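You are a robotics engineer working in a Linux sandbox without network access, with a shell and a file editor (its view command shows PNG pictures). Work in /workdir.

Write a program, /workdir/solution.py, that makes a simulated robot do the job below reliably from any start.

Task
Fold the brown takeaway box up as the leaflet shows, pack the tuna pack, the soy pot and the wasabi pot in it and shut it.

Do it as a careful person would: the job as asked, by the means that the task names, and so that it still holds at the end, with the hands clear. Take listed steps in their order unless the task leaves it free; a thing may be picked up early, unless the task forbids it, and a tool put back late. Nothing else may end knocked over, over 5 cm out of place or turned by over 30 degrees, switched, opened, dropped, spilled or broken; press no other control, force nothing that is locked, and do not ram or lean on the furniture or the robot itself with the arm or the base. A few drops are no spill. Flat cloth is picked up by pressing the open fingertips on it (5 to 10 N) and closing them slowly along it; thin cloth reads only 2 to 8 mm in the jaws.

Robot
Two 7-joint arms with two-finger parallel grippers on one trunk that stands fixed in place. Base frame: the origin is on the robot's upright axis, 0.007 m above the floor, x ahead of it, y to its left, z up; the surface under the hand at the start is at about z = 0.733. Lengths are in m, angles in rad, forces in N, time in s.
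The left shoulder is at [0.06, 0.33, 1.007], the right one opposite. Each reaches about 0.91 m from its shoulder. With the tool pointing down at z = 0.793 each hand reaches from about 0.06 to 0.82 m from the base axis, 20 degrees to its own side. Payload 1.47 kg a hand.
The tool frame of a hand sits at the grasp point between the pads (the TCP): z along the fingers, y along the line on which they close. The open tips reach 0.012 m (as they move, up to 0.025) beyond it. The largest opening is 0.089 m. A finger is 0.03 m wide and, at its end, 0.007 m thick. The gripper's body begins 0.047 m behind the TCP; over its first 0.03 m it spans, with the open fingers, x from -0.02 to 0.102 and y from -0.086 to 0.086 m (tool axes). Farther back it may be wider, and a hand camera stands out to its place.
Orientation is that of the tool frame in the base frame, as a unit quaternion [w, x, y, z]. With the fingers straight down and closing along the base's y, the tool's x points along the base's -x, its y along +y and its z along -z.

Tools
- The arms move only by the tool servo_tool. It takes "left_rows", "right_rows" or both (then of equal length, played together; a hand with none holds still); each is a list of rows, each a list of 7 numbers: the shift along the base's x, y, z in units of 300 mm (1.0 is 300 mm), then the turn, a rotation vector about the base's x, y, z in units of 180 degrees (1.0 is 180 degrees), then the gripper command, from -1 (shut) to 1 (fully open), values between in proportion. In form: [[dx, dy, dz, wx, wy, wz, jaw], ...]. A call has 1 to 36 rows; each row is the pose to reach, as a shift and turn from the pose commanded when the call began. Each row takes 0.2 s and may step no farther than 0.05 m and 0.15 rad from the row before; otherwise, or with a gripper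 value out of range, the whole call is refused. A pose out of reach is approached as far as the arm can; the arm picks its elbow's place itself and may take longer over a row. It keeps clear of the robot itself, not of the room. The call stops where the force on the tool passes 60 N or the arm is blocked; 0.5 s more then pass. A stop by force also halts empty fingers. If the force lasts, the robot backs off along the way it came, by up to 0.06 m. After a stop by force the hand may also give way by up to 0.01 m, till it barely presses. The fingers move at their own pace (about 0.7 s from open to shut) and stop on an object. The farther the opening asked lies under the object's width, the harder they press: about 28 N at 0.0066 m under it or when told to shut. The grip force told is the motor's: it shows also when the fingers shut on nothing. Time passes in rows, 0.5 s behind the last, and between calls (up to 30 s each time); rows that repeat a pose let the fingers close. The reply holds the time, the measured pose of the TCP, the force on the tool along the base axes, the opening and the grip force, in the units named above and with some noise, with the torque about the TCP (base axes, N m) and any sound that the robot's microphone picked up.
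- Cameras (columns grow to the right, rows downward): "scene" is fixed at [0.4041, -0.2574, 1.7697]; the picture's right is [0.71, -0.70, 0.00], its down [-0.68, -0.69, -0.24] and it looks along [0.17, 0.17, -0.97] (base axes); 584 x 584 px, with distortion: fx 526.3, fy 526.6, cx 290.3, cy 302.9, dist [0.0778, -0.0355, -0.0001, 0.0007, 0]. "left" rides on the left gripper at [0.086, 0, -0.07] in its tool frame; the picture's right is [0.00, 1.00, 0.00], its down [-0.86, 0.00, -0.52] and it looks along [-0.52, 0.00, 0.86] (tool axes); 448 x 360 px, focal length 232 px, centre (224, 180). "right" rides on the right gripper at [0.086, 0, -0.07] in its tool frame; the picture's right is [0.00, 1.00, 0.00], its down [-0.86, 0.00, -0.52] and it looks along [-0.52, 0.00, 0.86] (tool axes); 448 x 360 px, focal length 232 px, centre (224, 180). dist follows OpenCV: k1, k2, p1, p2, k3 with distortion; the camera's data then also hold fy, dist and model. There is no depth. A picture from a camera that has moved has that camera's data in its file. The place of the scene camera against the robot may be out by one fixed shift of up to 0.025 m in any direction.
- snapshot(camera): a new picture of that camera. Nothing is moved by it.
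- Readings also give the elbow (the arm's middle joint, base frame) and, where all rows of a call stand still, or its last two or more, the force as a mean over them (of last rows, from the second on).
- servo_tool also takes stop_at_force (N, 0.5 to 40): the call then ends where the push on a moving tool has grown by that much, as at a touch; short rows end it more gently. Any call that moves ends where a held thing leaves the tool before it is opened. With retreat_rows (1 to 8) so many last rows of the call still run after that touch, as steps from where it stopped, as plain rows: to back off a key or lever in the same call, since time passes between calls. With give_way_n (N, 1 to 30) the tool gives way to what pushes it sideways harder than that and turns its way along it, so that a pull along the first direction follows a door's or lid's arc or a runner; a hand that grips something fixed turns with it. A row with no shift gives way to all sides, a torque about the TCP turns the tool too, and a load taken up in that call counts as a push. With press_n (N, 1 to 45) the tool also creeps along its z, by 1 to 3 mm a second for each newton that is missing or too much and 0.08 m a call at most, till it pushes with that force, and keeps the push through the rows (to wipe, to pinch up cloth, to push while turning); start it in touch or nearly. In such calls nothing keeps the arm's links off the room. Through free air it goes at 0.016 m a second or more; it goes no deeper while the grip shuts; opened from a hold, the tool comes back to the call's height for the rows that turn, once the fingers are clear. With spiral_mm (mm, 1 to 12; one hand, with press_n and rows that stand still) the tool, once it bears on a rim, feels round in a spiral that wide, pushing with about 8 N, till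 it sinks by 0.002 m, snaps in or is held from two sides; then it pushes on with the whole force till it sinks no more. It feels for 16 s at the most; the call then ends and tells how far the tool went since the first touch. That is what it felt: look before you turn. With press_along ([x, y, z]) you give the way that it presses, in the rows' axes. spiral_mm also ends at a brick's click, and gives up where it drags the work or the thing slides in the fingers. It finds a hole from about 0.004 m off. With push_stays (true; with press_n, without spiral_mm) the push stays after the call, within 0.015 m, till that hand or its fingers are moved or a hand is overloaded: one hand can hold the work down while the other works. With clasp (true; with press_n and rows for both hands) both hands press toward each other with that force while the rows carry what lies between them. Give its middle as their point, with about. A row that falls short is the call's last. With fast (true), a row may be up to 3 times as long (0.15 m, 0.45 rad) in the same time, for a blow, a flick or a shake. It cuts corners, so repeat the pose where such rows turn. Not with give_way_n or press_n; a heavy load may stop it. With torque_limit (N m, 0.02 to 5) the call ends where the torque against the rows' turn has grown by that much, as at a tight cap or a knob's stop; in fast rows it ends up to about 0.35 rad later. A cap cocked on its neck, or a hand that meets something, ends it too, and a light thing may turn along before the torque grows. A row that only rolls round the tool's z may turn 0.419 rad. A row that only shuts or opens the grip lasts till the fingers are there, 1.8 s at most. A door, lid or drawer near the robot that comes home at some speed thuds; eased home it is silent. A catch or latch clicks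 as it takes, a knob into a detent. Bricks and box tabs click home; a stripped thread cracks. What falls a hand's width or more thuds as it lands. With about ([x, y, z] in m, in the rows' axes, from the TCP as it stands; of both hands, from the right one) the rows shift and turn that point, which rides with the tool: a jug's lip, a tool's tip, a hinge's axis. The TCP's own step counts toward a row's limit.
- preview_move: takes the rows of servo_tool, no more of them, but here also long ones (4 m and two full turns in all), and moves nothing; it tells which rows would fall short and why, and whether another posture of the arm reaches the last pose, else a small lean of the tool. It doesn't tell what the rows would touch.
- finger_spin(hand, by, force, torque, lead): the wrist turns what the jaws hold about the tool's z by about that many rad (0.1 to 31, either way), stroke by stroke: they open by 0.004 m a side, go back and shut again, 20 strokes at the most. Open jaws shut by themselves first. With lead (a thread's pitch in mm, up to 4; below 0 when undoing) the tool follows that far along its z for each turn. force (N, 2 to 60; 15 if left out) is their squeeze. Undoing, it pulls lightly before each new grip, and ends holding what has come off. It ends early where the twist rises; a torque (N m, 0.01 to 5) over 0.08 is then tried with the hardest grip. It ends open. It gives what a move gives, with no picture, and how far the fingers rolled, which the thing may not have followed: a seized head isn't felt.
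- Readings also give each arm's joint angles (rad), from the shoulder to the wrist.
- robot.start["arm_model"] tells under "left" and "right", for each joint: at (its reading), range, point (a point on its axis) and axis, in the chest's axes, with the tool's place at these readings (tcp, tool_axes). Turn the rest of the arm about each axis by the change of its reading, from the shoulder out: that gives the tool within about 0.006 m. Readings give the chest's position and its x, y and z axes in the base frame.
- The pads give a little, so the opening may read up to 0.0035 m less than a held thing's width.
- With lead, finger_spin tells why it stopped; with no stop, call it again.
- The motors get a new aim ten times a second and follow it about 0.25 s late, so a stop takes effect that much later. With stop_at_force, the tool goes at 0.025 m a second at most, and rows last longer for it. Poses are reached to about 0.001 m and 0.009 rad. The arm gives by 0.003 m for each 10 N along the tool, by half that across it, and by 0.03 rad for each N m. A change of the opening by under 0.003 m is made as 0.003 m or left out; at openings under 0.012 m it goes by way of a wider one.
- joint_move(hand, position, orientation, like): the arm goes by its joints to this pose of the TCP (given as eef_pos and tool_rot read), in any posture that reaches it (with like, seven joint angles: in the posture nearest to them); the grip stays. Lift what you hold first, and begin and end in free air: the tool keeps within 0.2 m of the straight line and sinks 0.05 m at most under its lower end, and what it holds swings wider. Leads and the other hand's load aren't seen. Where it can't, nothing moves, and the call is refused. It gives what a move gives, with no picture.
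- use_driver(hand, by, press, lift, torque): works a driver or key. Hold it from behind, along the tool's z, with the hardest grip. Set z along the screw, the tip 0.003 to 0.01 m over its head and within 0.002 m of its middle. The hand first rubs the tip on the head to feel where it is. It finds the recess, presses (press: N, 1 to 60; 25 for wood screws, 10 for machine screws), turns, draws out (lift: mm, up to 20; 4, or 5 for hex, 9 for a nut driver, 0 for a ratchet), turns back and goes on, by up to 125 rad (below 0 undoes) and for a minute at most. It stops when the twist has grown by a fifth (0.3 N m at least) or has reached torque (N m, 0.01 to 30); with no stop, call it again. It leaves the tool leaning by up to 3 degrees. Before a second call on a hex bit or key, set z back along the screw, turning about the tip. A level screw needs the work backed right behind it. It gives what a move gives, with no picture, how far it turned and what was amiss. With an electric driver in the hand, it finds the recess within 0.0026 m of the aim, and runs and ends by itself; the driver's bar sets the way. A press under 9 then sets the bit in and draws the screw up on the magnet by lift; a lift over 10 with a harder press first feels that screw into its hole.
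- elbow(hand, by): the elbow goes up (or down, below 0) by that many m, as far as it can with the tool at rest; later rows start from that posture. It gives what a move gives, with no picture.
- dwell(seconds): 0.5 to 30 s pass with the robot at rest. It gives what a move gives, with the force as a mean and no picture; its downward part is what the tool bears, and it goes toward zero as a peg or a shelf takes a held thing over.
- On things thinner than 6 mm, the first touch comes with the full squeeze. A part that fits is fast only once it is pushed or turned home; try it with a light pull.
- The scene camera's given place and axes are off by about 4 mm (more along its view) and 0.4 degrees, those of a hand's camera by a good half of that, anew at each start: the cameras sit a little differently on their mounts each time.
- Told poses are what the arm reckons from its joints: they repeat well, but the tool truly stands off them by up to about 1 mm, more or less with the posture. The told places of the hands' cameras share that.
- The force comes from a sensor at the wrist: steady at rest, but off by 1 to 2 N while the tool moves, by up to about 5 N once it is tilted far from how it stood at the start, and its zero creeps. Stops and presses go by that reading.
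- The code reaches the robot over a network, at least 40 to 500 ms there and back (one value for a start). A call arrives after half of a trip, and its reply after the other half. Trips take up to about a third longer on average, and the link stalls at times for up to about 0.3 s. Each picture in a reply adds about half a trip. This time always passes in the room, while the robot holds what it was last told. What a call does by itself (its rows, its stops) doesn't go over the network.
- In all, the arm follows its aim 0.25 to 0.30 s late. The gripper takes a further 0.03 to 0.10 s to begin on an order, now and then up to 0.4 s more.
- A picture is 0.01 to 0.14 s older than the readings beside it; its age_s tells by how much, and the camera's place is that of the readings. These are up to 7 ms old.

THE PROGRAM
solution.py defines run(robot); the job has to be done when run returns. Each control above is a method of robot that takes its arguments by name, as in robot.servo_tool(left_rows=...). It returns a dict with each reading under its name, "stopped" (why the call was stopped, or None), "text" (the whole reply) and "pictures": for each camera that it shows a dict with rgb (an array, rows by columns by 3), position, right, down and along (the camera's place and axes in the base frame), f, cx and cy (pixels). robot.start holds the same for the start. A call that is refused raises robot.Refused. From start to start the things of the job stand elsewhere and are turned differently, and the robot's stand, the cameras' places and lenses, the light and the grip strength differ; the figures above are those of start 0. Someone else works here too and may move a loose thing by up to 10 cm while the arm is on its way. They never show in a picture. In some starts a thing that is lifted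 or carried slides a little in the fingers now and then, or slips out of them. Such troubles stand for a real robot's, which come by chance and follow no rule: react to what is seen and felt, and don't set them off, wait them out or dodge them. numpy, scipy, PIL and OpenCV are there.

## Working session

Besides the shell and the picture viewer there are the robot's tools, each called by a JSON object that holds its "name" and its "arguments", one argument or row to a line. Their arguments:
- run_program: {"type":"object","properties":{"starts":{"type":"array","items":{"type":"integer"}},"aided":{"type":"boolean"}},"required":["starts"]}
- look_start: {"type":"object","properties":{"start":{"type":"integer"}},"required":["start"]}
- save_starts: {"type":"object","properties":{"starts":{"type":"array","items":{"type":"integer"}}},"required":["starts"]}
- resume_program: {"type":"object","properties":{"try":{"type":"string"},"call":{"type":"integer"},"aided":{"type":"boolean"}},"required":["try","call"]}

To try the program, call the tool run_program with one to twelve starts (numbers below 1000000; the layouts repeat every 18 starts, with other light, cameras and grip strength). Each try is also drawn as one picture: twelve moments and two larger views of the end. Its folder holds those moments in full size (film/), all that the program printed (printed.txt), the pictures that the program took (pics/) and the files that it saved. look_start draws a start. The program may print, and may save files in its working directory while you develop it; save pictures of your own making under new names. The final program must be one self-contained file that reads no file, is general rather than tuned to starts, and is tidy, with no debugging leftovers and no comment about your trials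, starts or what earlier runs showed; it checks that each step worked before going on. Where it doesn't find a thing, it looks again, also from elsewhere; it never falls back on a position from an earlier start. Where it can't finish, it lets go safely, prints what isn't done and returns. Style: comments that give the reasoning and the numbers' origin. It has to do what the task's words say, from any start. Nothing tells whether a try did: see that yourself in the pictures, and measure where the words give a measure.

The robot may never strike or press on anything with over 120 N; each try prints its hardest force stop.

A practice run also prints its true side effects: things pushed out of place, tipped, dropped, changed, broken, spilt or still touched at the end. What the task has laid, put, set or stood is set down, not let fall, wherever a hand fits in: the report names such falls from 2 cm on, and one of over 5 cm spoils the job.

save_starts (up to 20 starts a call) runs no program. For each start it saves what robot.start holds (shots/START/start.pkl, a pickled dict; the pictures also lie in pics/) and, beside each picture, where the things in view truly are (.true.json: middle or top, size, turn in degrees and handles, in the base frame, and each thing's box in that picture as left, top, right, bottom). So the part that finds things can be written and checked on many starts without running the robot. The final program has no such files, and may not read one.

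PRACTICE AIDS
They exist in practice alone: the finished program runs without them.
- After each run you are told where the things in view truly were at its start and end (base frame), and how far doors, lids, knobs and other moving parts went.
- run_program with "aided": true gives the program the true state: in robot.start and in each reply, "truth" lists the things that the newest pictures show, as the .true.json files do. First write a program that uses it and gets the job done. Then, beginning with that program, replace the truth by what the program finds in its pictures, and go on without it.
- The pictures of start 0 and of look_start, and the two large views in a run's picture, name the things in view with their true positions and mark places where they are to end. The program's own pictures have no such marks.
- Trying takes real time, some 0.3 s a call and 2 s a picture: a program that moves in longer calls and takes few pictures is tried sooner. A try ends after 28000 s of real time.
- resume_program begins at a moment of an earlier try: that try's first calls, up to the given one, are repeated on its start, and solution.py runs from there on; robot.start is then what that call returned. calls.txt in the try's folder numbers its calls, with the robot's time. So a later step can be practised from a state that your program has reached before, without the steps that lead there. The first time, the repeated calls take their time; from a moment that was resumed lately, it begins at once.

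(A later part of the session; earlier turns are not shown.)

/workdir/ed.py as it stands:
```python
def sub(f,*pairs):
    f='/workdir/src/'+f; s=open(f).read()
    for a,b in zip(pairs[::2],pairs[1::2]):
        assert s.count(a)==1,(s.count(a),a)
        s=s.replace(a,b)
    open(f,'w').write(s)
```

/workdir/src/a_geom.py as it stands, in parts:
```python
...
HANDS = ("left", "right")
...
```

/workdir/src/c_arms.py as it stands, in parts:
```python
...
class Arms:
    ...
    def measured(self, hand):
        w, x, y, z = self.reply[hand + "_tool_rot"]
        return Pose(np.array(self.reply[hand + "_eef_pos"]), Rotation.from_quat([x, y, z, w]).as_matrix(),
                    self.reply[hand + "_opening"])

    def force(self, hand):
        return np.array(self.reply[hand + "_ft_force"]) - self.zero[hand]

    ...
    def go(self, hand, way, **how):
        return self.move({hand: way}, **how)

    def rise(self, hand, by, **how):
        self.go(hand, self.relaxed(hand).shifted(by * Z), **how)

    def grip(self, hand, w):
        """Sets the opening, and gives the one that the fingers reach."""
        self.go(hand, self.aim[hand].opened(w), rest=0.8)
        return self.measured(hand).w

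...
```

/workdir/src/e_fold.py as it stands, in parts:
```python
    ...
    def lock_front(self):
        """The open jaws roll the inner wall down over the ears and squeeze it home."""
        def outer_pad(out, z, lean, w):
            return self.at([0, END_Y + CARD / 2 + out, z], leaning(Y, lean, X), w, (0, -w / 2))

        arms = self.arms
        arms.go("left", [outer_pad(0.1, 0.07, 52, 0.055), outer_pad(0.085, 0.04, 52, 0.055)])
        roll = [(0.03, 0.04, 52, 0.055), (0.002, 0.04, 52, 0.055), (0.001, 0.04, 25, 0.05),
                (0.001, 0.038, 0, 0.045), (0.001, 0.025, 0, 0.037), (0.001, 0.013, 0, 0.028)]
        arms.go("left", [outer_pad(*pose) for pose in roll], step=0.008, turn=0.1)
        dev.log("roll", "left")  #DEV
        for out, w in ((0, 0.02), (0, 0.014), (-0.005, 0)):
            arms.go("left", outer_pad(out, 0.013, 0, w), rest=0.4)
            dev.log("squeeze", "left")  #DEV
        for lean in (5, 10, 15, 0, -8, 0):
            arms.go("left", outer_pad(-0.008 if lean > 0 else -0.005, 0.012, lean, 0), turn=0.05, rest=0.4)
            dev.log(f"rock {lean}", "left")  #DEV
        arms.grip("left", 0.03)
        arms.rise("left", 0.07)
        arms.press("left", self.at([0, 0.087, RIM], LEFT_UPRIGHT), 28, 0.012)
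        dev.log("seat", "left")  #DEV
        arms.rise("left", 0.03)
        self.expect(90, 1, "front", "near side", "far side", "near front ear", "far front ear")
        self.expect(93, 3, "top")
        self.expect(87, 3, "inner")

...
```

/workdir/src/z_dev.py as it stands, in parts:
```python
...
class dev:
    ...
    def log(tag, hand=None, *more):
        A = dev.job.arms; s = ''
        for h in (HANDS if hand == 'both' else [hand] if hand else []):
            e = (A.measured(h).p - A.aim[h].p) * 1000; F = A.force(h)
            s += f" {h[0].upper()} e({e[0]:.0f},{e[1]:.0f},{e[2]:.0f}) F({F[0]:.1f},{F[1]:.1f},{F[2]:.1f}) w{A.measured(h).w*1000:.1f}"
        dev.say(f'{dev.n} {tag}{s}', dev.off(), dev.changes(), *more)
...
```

```bash
cd /workdir && cat > L <<'E'
#!/bin/bash
# L [fromstep] [grep] [width]
n=${N:-$(ls runs | tail -1 | cut -c1-3)}; for d in runs/${n}*; do echo $d; sed -n "/^== ${1:-}/,\$p" $d/log.txt | grep -e "${2:-.}" | sed -e 's/stopped in row \([0-9]*\) (\(.\).* hand): the held thing.*/held \2 \1/' -e 's/ +-([^)]*)//' -e 's/ w0.0//g' -e 's/\(^== .* t [0-9]*\).*/\1/' | cut -c1-${3:-200}; done
E
./L fold_near | grep -v 'peel [1p]'
```

```text
runs/051_start19
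== fold_near_side call 31 t 53
45 peel 30 R e(5,-1,3) F(9.6,-1.0,3.5) w82.3 box(-11.4,0.1,40.7,-0.4,tilt 28) bac=8 fs=8 ns=28
46 peel 44 R e(6,-1,5) F(9.1,-1.1,6.0) w82.8 box(-22.3,0.0,56.7,0.6,tilt 41) bac=14 fs=10 ns=41
60  LOC (0.430,-0.148,-0.7) box(-0.6,-0.3,-0.2,-0.3) l66/75 r83/94 s231/246 ns:12/15
62 bend 80 L e(6,-3,16) F(2.5,-1.4,21.0) R e(-1,-0,-1) F(-3.3,0.3,-3.5) w40.8 box(1.4,-0.3,-0.2,0.7) bac=0 fs=1 ns=76
65 bend peak L e(6,-3,16) F(2.8,-1.4,21.0) R e(-1,-1,-0) F(-3.6,-1.8,-2.4) w40.8 box(1.4,-0.3,-0.2,0.7) ns=86
66 bend rest box(1.4,-0.3,-0.2,0.7) ns=47
68 bend 80 L e(6,-3,16) F(2.5,-1.2,21.0) R e(-1,0,-1) F(-2.8,0.2,-2.6) box(1.4,-0.3,-0.2,0.7) ns=83
71 bend peak L e(6,-3,16) F(2.5,-1.4,20.8) R e(3,1,4) F(-1.7,-0.4,8.9) box(1.4,-0.3,-0.2,0.7) fro=0 nbe=-51 nfe=-51 ns=152
72 bend rest box(1.4,-0.3,-0.2,0.7) nbe=-26 nfe=-26 ns=89
76  LOC (0.428,-0.145,-0.0) box(-0.4,0.1,-0.2,0.0) l166/167 r180/222 s198/205 ns:89/89 nfe:-27/-26 nbe:-26/-26
    shows near side 0 137
== fold_far_side call 76 t 141
86 swing L e(-1,1,-1) F(-2.4,1.4,-2.0) w3.1 R e(4,1,11) F(0.1,0.7,18.7) box(29.5,0.1,66.6,0.0,tilt 49) bac=18 fs=47 fw=5 lid=7 ns=46
89 swung box(-1.4,-1.9,0.8,0.0,tilt 1) bac=2 fs=22 fw=1 lid=-1 nbe=-24 nfe=-24 ns=75
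98  LOC (0.429,-0.148,0.1) box(-0.2,-0.5,-0.2,-0.1) l80/87 r53/65 s179/203 ns:79/79 nbe:-25/-24 fs:21/22
100 bend 80 L e(4,-4,15) F(-0.4,0.2,22.5) R e(1,0,-1) F(3.6,0.6,-4.3) w40.8 box(-1.2,-0.5,-0.2,-0.1) fs=76 ns=79
103 bend peak L e(4,-4,15) F(-0.3,0.1,22.6) R e(0,-0,-0) F(2.6,0.2,-3.1) w40.8 box(-1.2,-0.5,-0.2,-0.1) fs=87
104 bend rest box(-1.2,-0.5,-0.2,-0.1) fs=48
106 bend 80 L e(4,-4,15) F(-0.2,0.1,22.3) R e(0,-0,-0) F(3.3,-0.5,-1.2) box(-1.2,-0.5,-0.2,-0.1) fs=84
109 bend peak L e(4,-5,15) F(-0.1,-0.1,22.1) R e(4,0,9) F(1.4,-2.7,14.3) box(-1.2,-0.5,-0.2,-0.1) fbe=-51 ffe=-51 fs=153
110 bend rest box(-1.2,-0.5,-0.2,-0.1) fbe=-24 ffe=-24 fs=87
114  LOC (0.427,-0.145,-0.1) box(-0.3,-1.1,-0.2,0.1) l174/182 r153/207 s166/180 ns:79/79 nfe:-25/-24 nbe:-25/-24 fs:88/87 ffe:-25/-24 fbe:-24/-24
    shows far side 40 145
== fold_back_ears call 114 t 216
123  LOC (0.427,-0.145,-0.0) box(-1.2,-0.7,-0.2,0.0) l63/66 r137/191 s174/180 ns:78/79 nfe:-25/-24 nbe:-26/-24 fs:90/87 ffe:-25/-24 fbe:-24/-24
126 ear peak R e(-0,0,0) F(-0.5,0.0,0.4) box(-1.2,-0.7,-0.2,0.0) fbe=141 fs=83
127 ear rest box(-1.2,-0.7,-0.2,0.0) fbe=82
130  LOC (0.427,-0.145,-0.1) box(-1.2,-0.7,-0.2,0.1) l43/46 r125/168 s184/195 ns:78/79 nfe:-26/-24 nbe:-25/-24 fs:85/83 ffe:-25/-24
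    shows far back ear 0 74
133 ear peak R e(-0,0,0) F(0.5,-0.2,0.0) box(-1.2,-0.7,-0.2,0.1) nbe=141 ns=84
134 ear rest box(-1.2,-0.7,-0.2,0.1) nbe=82
137  LOC (0.427,-0.145,-0.1) box(-0.8,-0.7,-0.2,0.1) l29/32 r160/170 s282/294 ns:84/84 nfe:-24/-24 fs:85/83 ffe:-26/-24
    shows near back ear 0 74
== fold_front_ears call 137 t 257
   ! 138 ['held l 2
149  LOC (0.426,-0.144,0.0) box(-0.4,-0.1,-0.2,-0.0) l166/180 r62/88 s241/268 ns:85/84 nfe:-25/-24 fs:85/83 ffe:-25/-24
152 ear peak L e(-1,0,0) F(-0.6,0.2,0.2) box(-0.4,-0.1,-0.2,-0.0) ffe=140
153 ear rest box(-0.4,-0.1,-0.2,-0.0) ffe=81
156  LOC (0.427,-0.144,0.0) box(-0.8,-0.0,-0.2,-0.0) l159/174 r43/72 s209/221 ns:81/84 fs:85/82
    shows far front ear 2 51
159 ear peak L e(-1,0,0) F(0.2,0.2,0.4) box(-0.8,-0.0,-0.2,-0.0) nfe=140
160 ear rest box(-0.8,-0.0,-0.2,-0.0) nfe=80
163  LOC (0.426,-0.144,0.2) box(-0.3,0.4,-0.2,-0.2) l90/97 r31/54 s206/219 ns:85/84 fs:85/82
    shows near front ear 17 57
== crease_front call 163 t 305
   ! 164 ['held r 2
169  LOC (0.425,-0.145,0.2) box(0.2,-0.2,-0.2,-0.2) l145/155 r106/116 s276/295 ns:84/84 fs:84/82
177 swing L e(4,-3,8) F(2.6,-2.0,13.8) R e(-0,-3,0) F(-0.9,-5.0,2.5) w3.1 box(-0.7,17.8,57.7,-0.2,tilt 37) fro=33 nfe=86 ns=90 top=4
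180 swung box(-0.8,-0.2,-0.2,-0.2) fro=14 nfe=80 ns=88 top=1
189  LOC (0.425,-0.144,0.2) box(-1.1,-0.7,-0.2,-0.2) l150/178 r18/41 s196/235 ns:90/88 fs:83/82 fro:13/14
== right_sides call 189 t 348
191 nudge L e(1,0,0) F(3.9,-0.1,0.2) box(-1.1,0.3,-0.2,-0.2) fs=90 fro=11
194 nudge L e(-3,-0,0) F(-3.9,0.7,1.4) box(-0.1,0.3,-0.2,-0.2) fs=88 ns=90
199  LOC (0.426,-0.144,0.1) box(-0.7,-0.0,-0.2,-0.1) l175/242 r29/49 s211/235 ns:90/88 fs:91/88 fro:11/11
== raise_front call 199 t 367
201 front 90 L e(0,0,1) F(1.0,1.7,0.2) box(-0.7,-2.0,-0.2,-0.1) ffe=89 fs=83 fro=84 inn=6 nfe=89 ns=83 top=7
202 over L e(0,0,2) F(0.1,3.6,2.8) box(-0.7,-2.0,-0.2,-0.1) ffe=100 fro=91 inn=13 nfe=100 top=48
203 flat L e(1,-4,8) F(-2.4,0.5,12.2) box(-0.7,-2.0,-0.2,-0.1) ffe=89 fs=90 fro=85 inn=9 nfe=89 ns=90 top=94
204 rest box(-0.7,-2.0,-0.2,-0.1) ffe=85 fs=88 fro=49 inn=2 nfe=85 ns=88 top=53
== lock_front call 204 t 389
   ! 206 ['held l 25
207 roll L e(1,-1,3) F(1.3,-0.1,4.6) w26.4 box(-0.7,-1.0,-0.2,-0.1) ffe=90 fs=90 fro=90 inn=56 nfe=90 ns=90 top=98
208 squeeze L e(2,-2,2) F(2.8,-1.8,3.8) w22.8 box(-0.7,-1.0,-0.2,-0.1) inn=63
209 squeeze L e(1,-2,2) F(3.6,-3.3,2.5) w19.7 box(-0.7,-0.0,-0.2,-0.1) inn=78 top=86
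210 squeeze L e(1,-4,3) F(2.3,-3.9,2.4) w18.0 box(-0.7,-0.0,-0.2,-0.1) inn=86 top=81
211 rock 5 L e(1,1,4) F(-0.6,4.5,8.7) w11.5 box(-0.7,-0.0,-0.2,-0.1) inn=106 top=70
212 rock 10 L e(1,0,5) F(-0.4,1.6,10.9) w13.9 box(-0.7,-0.0,-0.2,-0.1) top=66
213 rock 15 L e(1,-1,5) F(-1.3,0.2,11.3) w16.8 box(-0.7,-0.0,-0.2,-0.1) inn=110 top=59
214 rock 0 L e(2,-0,4) F(-0.4,1.9,7.5) w9.6 box(-0.7,-0.0,-0.2,-0.1) top=71
   ! 215 ['heard: click, click']
215 rock -8 L e(2,2,4) F(-1.5,6.9,8.4) w12.7 box(0.3,-0.0,-0.2,-0.1) inn=100 top=81
216 rock 0 L e(2,-0,3) F(2.7,-0.1,4.2) w9.6 box(0.3,-0.0,-0.2,-0.1) 
223 seat L e(7,-3,14) F(3.2,-0.6,21.7) box(0.3,-0.0,-0.2,-0.1) inn=86 top=93
== bring_box_near call 224 t 429
   ! 227 ['held r 1
233  LOC (0.430,-0.140,0.0) box(-1.5,-0.2,-0.2,-0.0) l70/99 r169/203 s236/248
== crease_lid call 233 t 438
235 ear peak R e(-0,1,0) F(-0.7,0.0,-0.2) box(-1.5,-0.2,0.8,-0.0) fbe=163 inn=88
236 ear rest box(-1.5,-0.2,-0.2,-0.0) fbe=95
239  LOC (0.430,-0.140,-0.2) box(-0.8,0.1,-0.2,0.2) l84/97 r134/157 s188/204
    shows far back ear 0 0
241 ear peak R e(0,0,0) F(0.9,0.0,-0.4) box(-1.8,0.1,-0.2,0.2) nbe=156
242 ear rest box(-0.8,0.1,-0.2,0.2) nbe=92
245  LOC (0.429,-0.140,-0.4) box(-1.4,-0.2,-0.2,0.4) l66/96 r136/162 s261/270
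    shows near back ear 0 0
250 wing pinch R e(0,0,-0) F(-0.1,0.3,-0.3) w2.9 box(-1.5,16.8,52.7,0.4,tilt 34) fw=-0
251 wing twist R e(-1,2,-1) F(-0.7,3.4,-1.8) w3.1 box(-1.5,14.8,54.7,0.4,tilt 34) fw=59
256 wing pinch R e(-1,0,0) F(-0.1,-0.2,-0.1) w2.9 box(-1.5,16.8,52.7,0.4,tilt 34) fw=30
257 wing twist R e(-0,2,-1) F(0.6,3.1,-2.5) w3.1 box(-1.5,14.8,54.7,0.4,tilt 35) nw=94
264 back up R e(-0,0,-0) F(-1.7,-0.9,-1.7) w3.1 box(-0.4,0.8,3.8,0.4,tilt 2) bac=85 fla=-5 lid=8 nw=48
271 lid creased box(-0.4,0.8,-0.2,0.4) fla=30 lid=-2 top=91
274  LOC (0.430,-0.138,-0.1) box(-1.1,-0.7,-0.2,0.1) l191/199 r145/166 s148/167 bac:25/26 fla:29/30 nw:45/48
== fold_wing_and_flap call 274 t 542
280 lid held L e(3,-4,14) F(0.4,-1.0,16.0) box(-1.1,-8.6,36.7,0.1,tilt 24) bac=24 lid=0
282 bend 80 L e(3,-4,14) F(0.2,-0.8,16.2) R e(1,0,-0) F(3.8,-0.4,-2.8) box(-1.1,-8.6,36.7,0.1,tilt 24) fw=84
285 bend peak L e(3,-4,14) F(0.3,-1.1,16.0) R e(-1,-1,3) F(-0.4,-1.4,3.8) box(-1.1,-8.6,36.7,0.1,tilt 24) fw=160
286 bend rest box(-1.1,-8.6,36.7,0.1,tilt 24) fw=94
289 bend 80 L e(3,-4,14) F(0.3,-0.9,16.2) R e(-0,-1,-1) F(-0.3,-2.5,-1.6) box(-1.1,-8.6,36.7,0.1,tilt 24) fla=87
292 bend peak L e(3,-4,14) F(0.3,-1.0,16.0) R e(1,1,0) F(0.7,0.2,3.1) box(-1.1,-8.6,36.7,0.1,tilt 24) fla=162
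293 bend rest box(-1.1,-8.6,36.7,0.1,tilt 24) fla=95
299  LOC (0.429,-0.133,-0.3) box(-1.0,-1.9,-0.2,0.3) l167/192 r222/250 s300/306 bac:27/28 fw:97/94 nw:48/48
    shows far wing 16 122
    shows flap 0 72
== pack_all call 299 t 605
    tuna pack [0.5013 0.1902] [96.9 46.4] [ 0.3 -0.8  0.7] [0.095, 0.046, 0.02] -0.1
    wasabi pot [0.4093 0.3033] [50. 49.] [-2.7  3.3 -0.3] [0.048, 0.048, 0.021] 
    soy pot [0.4558 0.2463] [48. 48.] [-1.2  2.3 -0.3] [0.048, 0.048, 0.021] 
    tuna pack [0.5028 0.1921] [104.5  48.1] [1.8 1.1 0.7] [0.095, 0.046, 0.02] 0.3
305 grip L e(-0,0,0) F(0.3,1.0,-0.4) w45.6 box(-1.0,-1.9,-0.2,0.3) bac=28 21.4
306 carried L e(0,0,-0) F(0.5,1.2,-1.4) w45.6 box(-1.0,-1.9,-0.2,0.3)  {'name': 'tuna pack', 'centre': [0.397, -0.135, 0.832], 'size': [0.095, 0.046, 0.02], 'yaw': 90.0, 'tilt': 1, 'foot_top_z': [0.82
0.00035019494543064855
310 set L e(-1,-0,0) F(-0.2,-0.1,1.0) w55.2 box(-1.0,-1.9,-0.2,0.3)  {'name': 'tuna pack', 'centre': [0.396, -0.136, 0.757], 'size': [0.095, 0.046, 0.02], 'yaw': 90.0, 'tilt': 0, 'foot_top_z': [0.747,
    wasabi pot [0.4105 0.302 ] [48. 47.] [-1.5  2.  -0.3] [0.048, 0.048, 0.021] 
    soy pot [0.4578 0.2438] [48.1 47.4] [ 0.8 -0.2 -0.3] [0.048, 0.048, 0.021] 
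    wasabi pot [0.4118 0.3033] [61.5 48.5] [-0.2  3.3 -0.3] [0.048, 0.048, 0.021] 
    soy pot [0.4603 0.2471] [61.1 51.9] [ 3.3  3.1 -0.3] [0.048, 0.048, 0.021] 
317 grip L e(-1,0,0) F(-0.1,0.1,1.0) w47.3 box(-1.0,-1.9,-0.2,0.3)  21.3
318 carried L e(-0,0,-0) F(0.3,0.3,0.8) w47.3 box(-1.0,-1.9,-0.2,0.3)  {'name': 'soy pot', 'centre': [0.462, -0.165, 0.832], 'size': [0.048, 0.048, 0.021], 'yaw': 86.0, 'tilt': 0, 'foot_top_z': [0.821
0.00046722290763845375
322 set L e(0,0,0) F(0.0,0.0,0.0) w55.9 box(-1.0,-1.9,-0.2,0.3)  {'name': 'soy pot', 'centre': [0.462, -0.165, 0.758], 'size': [0.048, 0.048, 0.021], 'yaw': 86.0, 'tilt': 0, 'foot_top_z': [0.747, 0.76
    wasabi pot [0.4125 0.3   ] [48.3 47. ] [ 0.5  0.  -0.3] [0.048, 0.048, 0.021] 
    wasabi pot [0.4125 0.3055] [51.6 51.6] [ 0.5  5.5 -0.3] [0.048, 0.048, 0.021] 
329 grip L e(-0,1,-0) F(0.0,0.0,0.2) w46.8 box(-1.0,-1.9,-0.2,0.3)  21.5
330 carried L e(-1,0,0) F(0.5,0.3,0.0) w46.8 box(-1.0,-1.9,-0.2,0.3)  {'name': 'wasabi pot', 'centre': [0.463, -0.107, 0.833], 'size': [0.048, 0.048, 0.021], 'yaw': 39.0, 'tilt': 0, 'foot_top_z': [0.8
0.0002729395354746922
334 set L e(-0,-0,-0) F(0.2,0.2,0.4) w55.7 box(-1.0,-1.9,-0.2,0.3)  {'name': 'wasabi pot', 'centre': [0.463, -0.107, 0.758], 'size': [0.048, 0.048, 0.021], 'yaw': 39.0, 'tilt': 0, 'foot_top_z': [0.747
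    wasabi pot [ 0.464  -0.1061] [48. 48.] [1.  0.9 0.7] [0.048, 0.048, 0.021] 
340  LOC (0.429,-0.134,-0.3) box(-0.9,-1.5,-0.2,0.3) l137/139 r195/250 s252/292 bac:28/28 fw:97/94
== tuck_wing call 340 t 677
349 tuck 100 R e(-1,0,0) F(-0.2,-0.3,-0.6) w67.9 box(-0.9,-1.5,-0.2,0.3) bac=90 lid=10
350 tuck 102 R e(-1,0,0) F(-2.6,-1.0,-0.6) w68.9 box(-0.9,-1.5,-0.2,0.3) lid=12 nw=60
351 tuck 104 R e(-2,-1,0) F(-7.5,-1.0,0.6) w69.6 box(6.0,-2.4,1.8,3.3,tilt 1) lid=19 nw=92
   ! 352 ["right hand out of reach, approached as far as the arm can: row 2 (row 2: the arm would meet the robot's body; short by 0.008 m and 0.017 rad)"]
{'left': [1.056, 0.298, -0.387, 2.257, 1.374, 0.579, -0.485], 'right': [2.096, 1.616, -2.21, 2.773, 1.504, 1.782, 1.415]}
352 TROUBLE right hand out of reach, approached as far as the arm can: row 2 (row 2: the arm would meet the robot's body; short by 0.008 m and 0.017 rad) L e(0,0,0) F(5.2,-3.6,17.5) R e(0,0,0) F(-6.5,
== end call 355 t 707
runs/051_start64
== fold_near_side call 33 t 52
47 peel 30 R e(4,-0,4) F(9.5,0.1,3.4) w82.7 box(-10.0,-0.9,41.2,0.2,tilt 28) bac=8 fs=8 ns=28
48 peel 44 R e(-1,-0,-1) F(0.5,-0.5,0.6) w79.9 box(0.9,-1.9,4.4,0.2,tilt 3) bac=0 fs=1 fro=0 ns=3 nw=2
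62  LOC (0.463,-0.233,-0.3) box(-0.8,-1.6,0.4,0.3) l56/72 r79/85 s222/232 ns:7/10
64 bend 80 L e(3,-4,19) F(-1.1,1.1,22.6) R e(-3,0,-1) F(-3.8,0.3,-1.4) w41.2 box(-0.8,-1.6,0.4,0.3) ns=74
67 bend peak L e(3,-4,19) F(-0.7,0.9,22.6) R e(-2,1,-1) F(-3.6,1.1,-0.5) w41.2 box(-0.8,-1.6,0.4,0.3) ns=88
68 bend rest box(0.2,-1.6,0.4,0.3) ns=47
70 bend 80 L e(3,-4,19) F(-1.1,1.5,22.6) R e(-1,0,-1) F(-3.0,0.5,-2.1) box(0.2,-1.6,0.4,0.3) ns=85
73 bend peak L e(3,-4,19) F(-0.7,0.9,22.5) R e(2,1,3) F(-1.8,1.1,6.2) box(0.2,-1.6,0.4,0.3) nbe=-58 nfe=-58 ns=154
74 bend rest box(0.2,-1.6,0.4,0.3) nbe=-31 nfe=-31 ns=89
78  LOC (0.463,-0.234,-0.1) box(0.0,-1.5,0.4,0.1) l167/168 r191/209 s255/268 ns:90/89 nfe:-32/-31 nbe:-31/-31
    shows near side 0 135
== fold_far_side call 78 t 135
88 swing L e(-2,1,1) F(-3.2,4.0,-1.7) w3.2 R e(5,2,13) F(-0.5,1.4,22.6) box(28.9,-0.4,70.1,0.1,tilt 49) bac=14 fs=42 fw=4 lid=6 ns=47
91 swung box(-1.9,-2.5,1.4,0.1,tilt 1) bac=0 fs=19 fw=1 lid=0 nbe=-29 nfe=-30 ns=75
100  LOC (0.461,-0.234,-0.1) box(0.0,-1.5,0.4,0.1) l76/83 r51/57 s223/242 ns:81/81 nbe:-30/-29 fs:20/19
102 bend 80 L e(2,-5,16) F(0.4,-0.4,22.4) R e(1,-0,-0) F(4.3,-0.4,-2.1) w40.7 box(0.0,-1.5,0.4,0.1) fs=76 ns=81
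105 bend peak L e(2,-5,16) F(0.5,-0.5,22.6) R e(1,-1,1) F(3.7,-1.1,-0.1) w40.7 box(0.0,-1.5,0.4,0.1) fs=87
106 bend rest box(0.0,-1.5,0.4,0.1) fs=48
108 bend 80 L e(1,-5,16) F(0.3,-0.4,22.3) R e(0,0,-0) F(2.7,-0.8,-1.4) box(0.0,-1.5,0.4,0.1) fs=85
111 bend peak L e(1,-5,16) F(0.3,-0.9,22.5) R e(3,3,7) F(4.8,3.1,9.4) box(0.0,-1.5,0.4,0.1) fbe=-68 ffe=-68 fs=158
112 bend rest box(0.0,-1.5,0.4,0.1) fbe=-31 ffe=-31 fs=89
116  LOC (0.460,-0.235,-0.0) box(1.1,-1.4,0.4,0.0) l158/159 r196/207 s246/261 ns:82/81 nfe:-31/-30 nbe:-30/-29 fs:89/89 fbe:-30/-31
    shows far side 8 172
== fold_back_ears call 116 t 209
125  LOC (0.460,-0.235,-0.0) box(1.0,-1.5,0.4,0.0) l54/54 r180/198 s319/336 ns:84/81 nfe:-31/-30 nbe:-30/-29 fs:90/89 ffe:-33/-31 fbe:-30/-31
128 ear peak R e(-1,-0,0) F(-0.6,-0.1,0.2) box(1.0,-1.5,0.4,0.0) fbe=140 fs=82
129 ear rest box(1.0,-1.5,0.4,0.0) fbe=81
132  LOC (0.460,-0.235,-0.1) box(0.9,-1.0,0.4,0.1) l35/35 r144/160 s224/241 ns:82/81 nfe:-30/-30 nbe:-30/-29 fs:83/82 ffe:-33/-31
    shows far back ear 0 74
135 ear peak R e(-0,-0,-0) F(0.1,-0.6,-0.2) box(0.9,-1.0,0.4,0.1) nbe=142 ns=82
136 ear rest box(0.9,-1.0,0.4,0.1) nbe=82
139  LOC (0.461,-0.235,-0.3) box(0.4,-0.9,0.4,0.3) l22/22 r161/175 s289/311 ns:83/82 nfe:-31/-30 fs:84/82 ffe:-31/-31
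    shows near back ear 1 73
== fold_front_ears call 139 t 248
   ! 140 ['held l 2
151  LOC (0.461,-0.235,-0.2) box(0.2,-1.2,0.4,0.2) l178/192 r57/67 s286/304 ns:84/82 nfe:-31/-30 fs:83/82 ffe:-32/-31
154 ear peak L e(-0,0,0) F(-0.6,0.3,0.3) box(0.2,-1.2,0.4,0.2) ffe=138
155 ear rest box(0.2,-1.2,0.4,0.2) ffe=80
158  LOC (0.461,-0.235,-0.2) box(0.1,-1.5,0.4,0.2) l143/165 r39/49 s220/233 ns:77/82 nfe:-21/-30 fs:84/82
    shows far front ear 3 61
161 ear peak L e(-0,-0,0) F(0.4,0.3,0.1) box(0.1,-1.5,0.4,0.2) nfe=138
162 ear rest box(0.1,-1.5,0.4,0.2) nfe=80
165  LOC (0.460,-0.235,-0.0) box(0.6,-1.0,0.4,0.0) l78/90 r34/44 s231/241 ns:84/82 fs:83/82
    shows near front ear 9 58
== crease_front call 165 t 295
   ! 166 ['held r 2
171  LOC (0.461,-0.235,-0.0) box(0.5,-0.8,0.4,0.0) l132/150 r108/114 s239/257 ns:82/82 fs:83/82
179 swing L e(1,-3,10) F(1.0,-1.2,16.6) R e(-1,-2,0) F(-2.2,-6.4,3.1) w3.2 box(-0.5,17.1,58.1,-1.0,tilt 36) bac=-3 fro=31 nfe=82 ns=88 top=5
182 swung box(-0.5,-0.8,0.4,0.0) bac=-0 fro=11 nfe=79 top=1
191  LOC (0.460,-0.234,-0.0) box(0.4,-1.6,0.4,0.0) l134/175 r20/28 s263/279 ns:92/89 fs:82/82 fro:12/11
== right_sides call 191 t 336
193 nudge L e(2,1,1) F(3.2,-0.7,0.1) box(0.4,-1.6,0.4,0.0) fs=90 fro=10
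196 nudge L e(-2,-0,-0) F(-3.0,0.7,0.5) box(0.4,-1.6,0.4,0.0) ns=90
201  LOC (0.460,-0.234,0.0) box(0.2,-1.6,0.4,-0.0) l140/174 r19/27 s233/270 ns:93/89 fs:89/90 fro:10/10
== raise_front call 201 t 354
203 front 90 L e(-0,0,-1) F(0.3,1.5,0.8) box(0.2,-1.6,0.4,-0.0) ffe=89 fs=83 fro=84 inn=7 nfe=88 ns=83 top=8
204 over L e(0,0,2) F(0.1,2.4,3.0) box(0.2,-1.6,0.4,-0.0) ffe=98 fro=91 inn=13 nfe=97 top=48
205 flat L e(1,-4,13) F(-1.9,2.2,17.2) box(0.2,-1.6,0.4,-0.0) ffe=99 fs=85 nfe=99 ns=85 top=68
206 rest box(0.2,-1.6,0.4,-0.0) ffe=84 fro=51 inn=2 nfe=84 top=36
== lock_front call 206 t 375
208 roll L e(1,-2,4) F(0.3,-0.7,3.9) w27.2 box(0.2,-1.6,0.4,-0.0) ffe=90 fs=90 fro=89 inn=55 nfe=90 ns=90 top=97
209 squeeze L e(1,-2,3) F(2.2,-3.2,0.9) w22.4 box(0.2,-1.6,0.4,-0.0) inn=64
210 squeeze L e(1,-5,3) F(3.2,-6.6,0.5) w21.6 box(0.2,-1.6,0.4,-0.0) inn=67 top=94
211 squeeze L e(0,-6,4) F(3.4,-8.3,0.4) w21.6 box(-0.8,-1.6,0.4,-0.0) 
212 rock 5 L e(0,-3,5) F(1.2,-3.8,3.7) w20.9 box(-0.8,-1.6,0.4,-0.0) inn=69 top=92
213 rock 10 L e(0,-3,6) F(-1.2,-1.8,5.8) w20.4 box(-0.8,-1.6,0.4,-0.0) 
214 rock 15 L e(0,-2,6) F(-1.9,0.1,7.5) w19.2 box(-0.8,-1.6,0.4,-0.0) inn=78 top=86
215 rock 0 L e(1,-5,8) F(-0.1,-3.3,6.8) w18.3 box(-0.8,-1.6,0.4,-0.0) 
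216 rock -8 L e(0,-4,9) F(-2.4,1.6,9.4) w21.1 box(-0.8,-1.6,0.4,-0.0) ffe=92 fro=91 inn=85 nfe=92 top=80
217 rock 0 L e(0,-3,8) F(-2.5,1.0,10.5) w14.8 box(-0.8,-1.6,0.4,-0.0) ffe=90 inn=97 nfe=90 top=74
224 seat L e(5,-6,19) F(-0.6,-0.4,23.6) box(-0.8,-1.6,0.4,-0.0) ffe=93 fro=54 inn=63 nfe=93 top=57
== bring_box_near call 225 t 410
227 TROUBLE the jaws did not close on the front wall L e(1,0,1) F(0.4,-0.4,2.2) R e(3,2,7) F(-1.2,1.2,16.3) w62.0 box(0.2,-2.6,0.4,-0.0) ffe=100 fro=10 inn=55 nfe=100 top=117
== end call 230 t 413
runs/051_start8
== fold_near_side call 31 t 54
45 peel 30 R e(5,1,5) F(9.0,0.3,3.4) w82.5 box(-8.7,-1.9,41.1,0.3,tilt 28) bac=8 fs=8 ns=28
46 peel 44 R e(6,1,6) F(9.0,0.7,5.6) w82.8 box(-20.6,-2.0,57.0,0.3,tilt 41) bac=13 fs=10 ns=41
60  LOC (0.538,-0.248,-0.4) box(-0.9,-0.5,0.2,0.4) l63/75 r67/74 s196/207 ns:12/15
62 bend 80 L e(5,-3,19) F(0.7,-0.6,20.6) R e(-3,-0,-2) F(-4.6,1.4,0.0) w40.8 box(1.1,-0.5,0.2,0.4) bac=0 fs=1 ns=73
65 bend peak L e(6,-3,19) F(0.5,-0.6,20.7) R e(-3,-1,-2) F(-3.1,0.0,-1.9) w40.5 box(1.1,-0.5,0.2,0.4) ns=87
66 bend rest box(1.1,-0.5,0.2,0.4) ns=47
68 bend 80 L e(6,-3,19) F(1.4,-1.3,20.3) R e(-2,-1,-1) F(-2.9,0.0,-2.2) box(1.1,-0.5,0.2,0.4) ns=83
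71 bend peak L e(6,-2,19) F(1.8,-1.6,19.9) R e(1,-2,3) F(-3.2,-1.4,6.8) box(1.1,-0.5,0.2,0.4) fro=0 nbe=-53 nfe=-53 ns=153
72 bend rest box(1.1,-0.5,0.2,0.4) nbe=-27 nfe=-27 ns=89
76  LOC (0.537,-0.245,0.1) box(-0.0,-1.0,0.2,-0.1) l158/160 r140/167 s207/208 ns:88/89 nfe:-21/-27 nbe:-27/-27
    shows near side 16 121
== fold_far_side call 76 t 143
86 swing L e(-1,1,1) F(-1.2,2.3,-3.9) w3.2 R e(4,2,13) F(-1.8,0.8,20.1) box(30.9,-0.1,68.0,-0.1,tilt 48) bac=16 fs=45 fw=5 ns=47
89 swung box(-1.0,-2.0,1.2,-0.1) bac=1 fs=21 fw=1 nbe=-21 nfe=-24 ns=75
98  LOC (0.538,-0.248,0.1) box(0.0,-1.0,0.2,-0.1) l73/87 r56/65 s173/183 ns:80/79 nbe:-22/-21 fs:20/21
   ! 99 ['right hand out of reach, approached as far as the arm can: row 3 (row 3: the arm is stretched; short by 0.01 m and 0.017 rad)']
{'left': [0.126, 1.161, 0.869, 1.634, -0.393, 0.131, -0.794], 'right': [0.066, 1.223, 0.04, 0.438, -0.017, 1.721, 1.653]}
99 TROUBLE right hand out of reach, approached as far as the arm can: row 3 (row 3: the arm is stretched; short by 0.01 m and 0.017 rad) L e(0,0,0) F(-0.4,-1.6,20.4) R e(0,0,0) F(0.0,0.7,-0.4) w39.9 b
== end call 102 t 186
```

```bash
cd /workdir
python3 - <<'E'
from ed import sub
s=open('src/e_fold.py').read()
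a=s.index('        for out, w in ((0, 0.02)'); b=s.index('        arms.grip("left", 0.03)\n        arms.rise("left", 0.07)')
s=s[:a]+'''        arms.go("left", outer_pad(0, 0.009, 0, 0.02), rest=0.4)
        dev.log("squeeze", "left")  #DEV
        arms.go("left", outer_pad(-0.007, 0.009, 0, 0), rest=0.4)
        dev.log("squeeze", "left", arms.reply["left_finger_force"])  #DEV
        arms.rise("right", 0.02)
        dev.log("free", "left")  #DEV
        for f in (35, 45, 60):
            arms.reply = self.robot.finger_spin(hand="left", by=0.1 if f != 45 else -0.1, force=f)
            arms.told = {h: arms.measured(h) for h in HANDS}
            dev.log(f"spin {f}", "left", arms.reply["left_tool_rot"])  #DEV
            w = arms.grip("left", 0)
            dev.log("regrip", "left")  #DEV
            if w < 0.012: break
'''+s[b:]
open('src/e_fold.py','w').write(s)
E
./mk crease_lid 051_start64 lock_front
```

```text
/workdir/runs/051_start64 call 206
```

{"name": "resume_program", "arguments": {
  "try": "051_start64",
  "call": 206,
  "aided": true
}}

```text
start 64: the program ran to its end; ended at 435 s after 26 calls; force stops 0; side effects: takeaway front is still touched; takeaway inner is still touched; picture: runs/052_start64/film.png
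truly, at the start (base frame, m): brown takeaway box middle [0.492, -0.196, 0.746], turned -180.0 degrees; tuna pack middle [0.492, 0.07, 0.759], turned 14.0 degrees; brown takeaway box inside top [0.492, -0.198, 0.747], turned -180.0 degrees; soy pot middle [0.476, 0.136, 0.759], turned 14.0 degrees; wasabi pot middle [0.459, 0.204, 0.759], turned 14.0 degrees; brown takeaway box back wall middle [0.493, -0.314, 0.746], turned to 0.0 degrees (shut 90.0, open 0.0); brown takeaway box left back ear middle [0.605, -0.313, 0.746], turned to 0.1 degrees (shut 90.0, open 0.0); brown takeaway box right back ear middle [0.381, -0.313, 0.746], turned to 0.1 degrees (shut 90.0, open 0.0); brown takeaway box left side middle [0.605, -0.196, 0.746], turned to 0.0 degrees (shut 90.0, open 0.0); brown takeaway box right side middle [0.38, -0.196, 0.746], turned to 0.0 degrees (shut 90.0, open 0.0); brown takeaway box lid middle [0.493, -0.426, 0.746], turned to -0.0 degrees (shut 90.0, open 0.0); grinder nut middle [0.461, 0.352, 0.902], turned -87.0 degrees; brown takeaway box left lid wing middle [0.595, -0.429, 0.746], turned to 0.0 degrees (shut 90.0, open 0.0); brown takeaway box right lid wing middle [0.391, -0.429, 0.746], turned to 0.0 degrees (shut 90.0, open 0.0); grinder head middle [0.461, 0.352, 0.873], turned -87.0 degrees; brown takeaway box front wall middle [0.492, -0.079, 0.746], turned to 0.1 degrees (shut 90.0, open 0.0)
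truly, at the end (base frame, m): brown takeaway box middle [0.458, -0.141, 0.746], turned 180.0 degrees; tuna pack middle [0.492, 0.07, 0.759], turned 14.0 degrees; brown takeaway box inside top [0.458, -0.143, 0.747], turned 180.0 degrees; soy pot middle [0.476, 0.136, 0.759], turned 14.0 degrees; wasabi pot middle [0.459, 0.204, 0.759], turned 14.0 degrees; brown takeaway box inner wall middle [0.459, -0.056, 0.772], turned to 92.1 degrees (shut 90.0, open 0.0); brown takeaway box front wall middle [0.459, -0.049, 0.772], turned to 89.7 degrees (shut 90.0, open 0.0); brown takeaway box wall top middle [0.459, -0.053, 0.797], turned to 88.4 degrees (shut 90.0, open 0.0); brown takeaway box left front ear middle [0.516, -0.053, 0.772], turned to 89.6 degrees (shut 90.0, open 0.0); brown takeaway box left side middle [0.545, -0.141, 0.772], turned to 89.4 degrees (shut 90.0, open 0.0); brown takeaway box right side middle [0.372, -0.141, 0.772], turned to 89.4 degrees (shut 90.0, open 0.0); brown takeaway box lid middle [0.457, -0.37, 0.746], turned to 0.0 degrees (shut 90.0, open 0.0); brown takeaway box back wall middle [0.458, -0.258, 0.746], turned to 0.0 degrees (shut 90.0, open 0.0); brown takeaway box left back ear middle [0.516, -0.234, 0.772], turned to 80.3 degrees (shut 90.0, open 0.0); brown takeaway box right back ear middle [0.399, -0.233, 0.772], turned to 81.4 degrees (shut 90.0, open 0.0); order tray middle [0.476, 0.136, 0.748], turned 14.0 degrees
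truly, parts that move: brown takeaway box back wall turns from 90 (shut) to 0 (open) degrees: 0 at the start, -2.6 to 14.2 on the way, 0 at the end; brown takeaway box left back ear turns from 90 (shut) to 0 (open) degrees: 0.1 at the start, -67.9 to 139.9 on the way, 80.3 at the end; brown takeaway box right back ear turns from 90 (shut) to 0 (open) degrees: 0.1 at the start, -64.3 to 141.5 on the way, 81.4 at the end; brown takeaway box left side turns from 90 (shut) to 0 (open) degrees: 0 at the start, 0 to 158 on the way, 89.4 at the end; brown takeaway box right side turns from 90 (shut) to 0 (open) degrees: 0 at the start, 0 to 156.6 on the way, 89.4 at the end; brown takeaway box lid turns from 90 (shut) to 0 (open) degrees: -0 at the start, -0 to 0.1 on the way, 0 at the end; brown takeaway box left lid wing turns from 90 (shut) to 0 (open) degrees: 0 at the start, 0 to 4.4 on the way, 1.3 at the end; brown takeaway box right lid wing turns from 90 (shut) to 0 (open) degrees: 0 at the start, 0 to 1.6 on the way, 1.4 at the end
```

```bash
cd /workdir; ./L "" . 400
```

```text
runs/052_start64
== lock_front call 206 t 375
208 roll L e(-0,-3,4) F(0.5,-2.1,3.4) w28.4 box(0.2,-1.6,0.4,-0.0) fbe=81 ffe=90 fs=90 fro=90 inn=54 nbe=82 nfe=90 ns=90 top=97
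209 squeeze L e(-0,-3,6) F(-0.8,-1.7,6.1) w23.7 box(0.2,-1.6,0.4,-0.0) inn=62
210 squeeze L e(-0,-5,6) F(0.7,-4.9,5.5) w22.4 box(0.2,-1.6,0.4,-0.0) inn=64 21.1
   ! 211 ['held r 1
212 free L e(0,-4,6) F(-2.3,-0.9,7.9) w22.0 box(0.2,-0.6,0.4,-0.0) inn=66 top=95
   ! 213 ['fingers rolled: 0.105', 'strokes: 1']
213 spin 35 L e(-1,-2,7) F(-0.5,-1.0,1.7) w34.0 box(-8.7,4.3,0.4,-5.0) inn=56 top=92 [0.012, 0.999, -0.05, 0.001]
214 regrip L e(0,-2,5) F(-2.1,0.9,7.9) w21.1 box(-2.8,1.4,0.4,-1.0) inn=77 top=86
   ! 215 ['fingers rolled: -0.087', 'strokes: 1', 'stopped: the grip shut on nothing']
215 spin 45 L e(-1,0,3) F(0.1,-0.3,0.4) w9.2 box(3.2,-2.6,0.4,3.0) inn=104 top=76 [-0.001, 1.0, 0.026, 0.001]
216 regrip L e(-0,-1,3) F(0.2,0.2,4.6) w9.7 box(-0.8,-3.6,0.4,-0.0) 
   ! 220 ['heard: click, click']
223 seat L e(4,-6,19) F(-0.4,0.0,22.2) box(-0.8,-2.6,0.4,-0.0) inn=91 top=88
== bring_box_near call 224 t 426
232  LOC (0.459,-0.139,-0.4) box(-0.8,-1.6,0.4,0.4) l41/83 r192/198 s241/248
== crease_lid call 232 t 434
```

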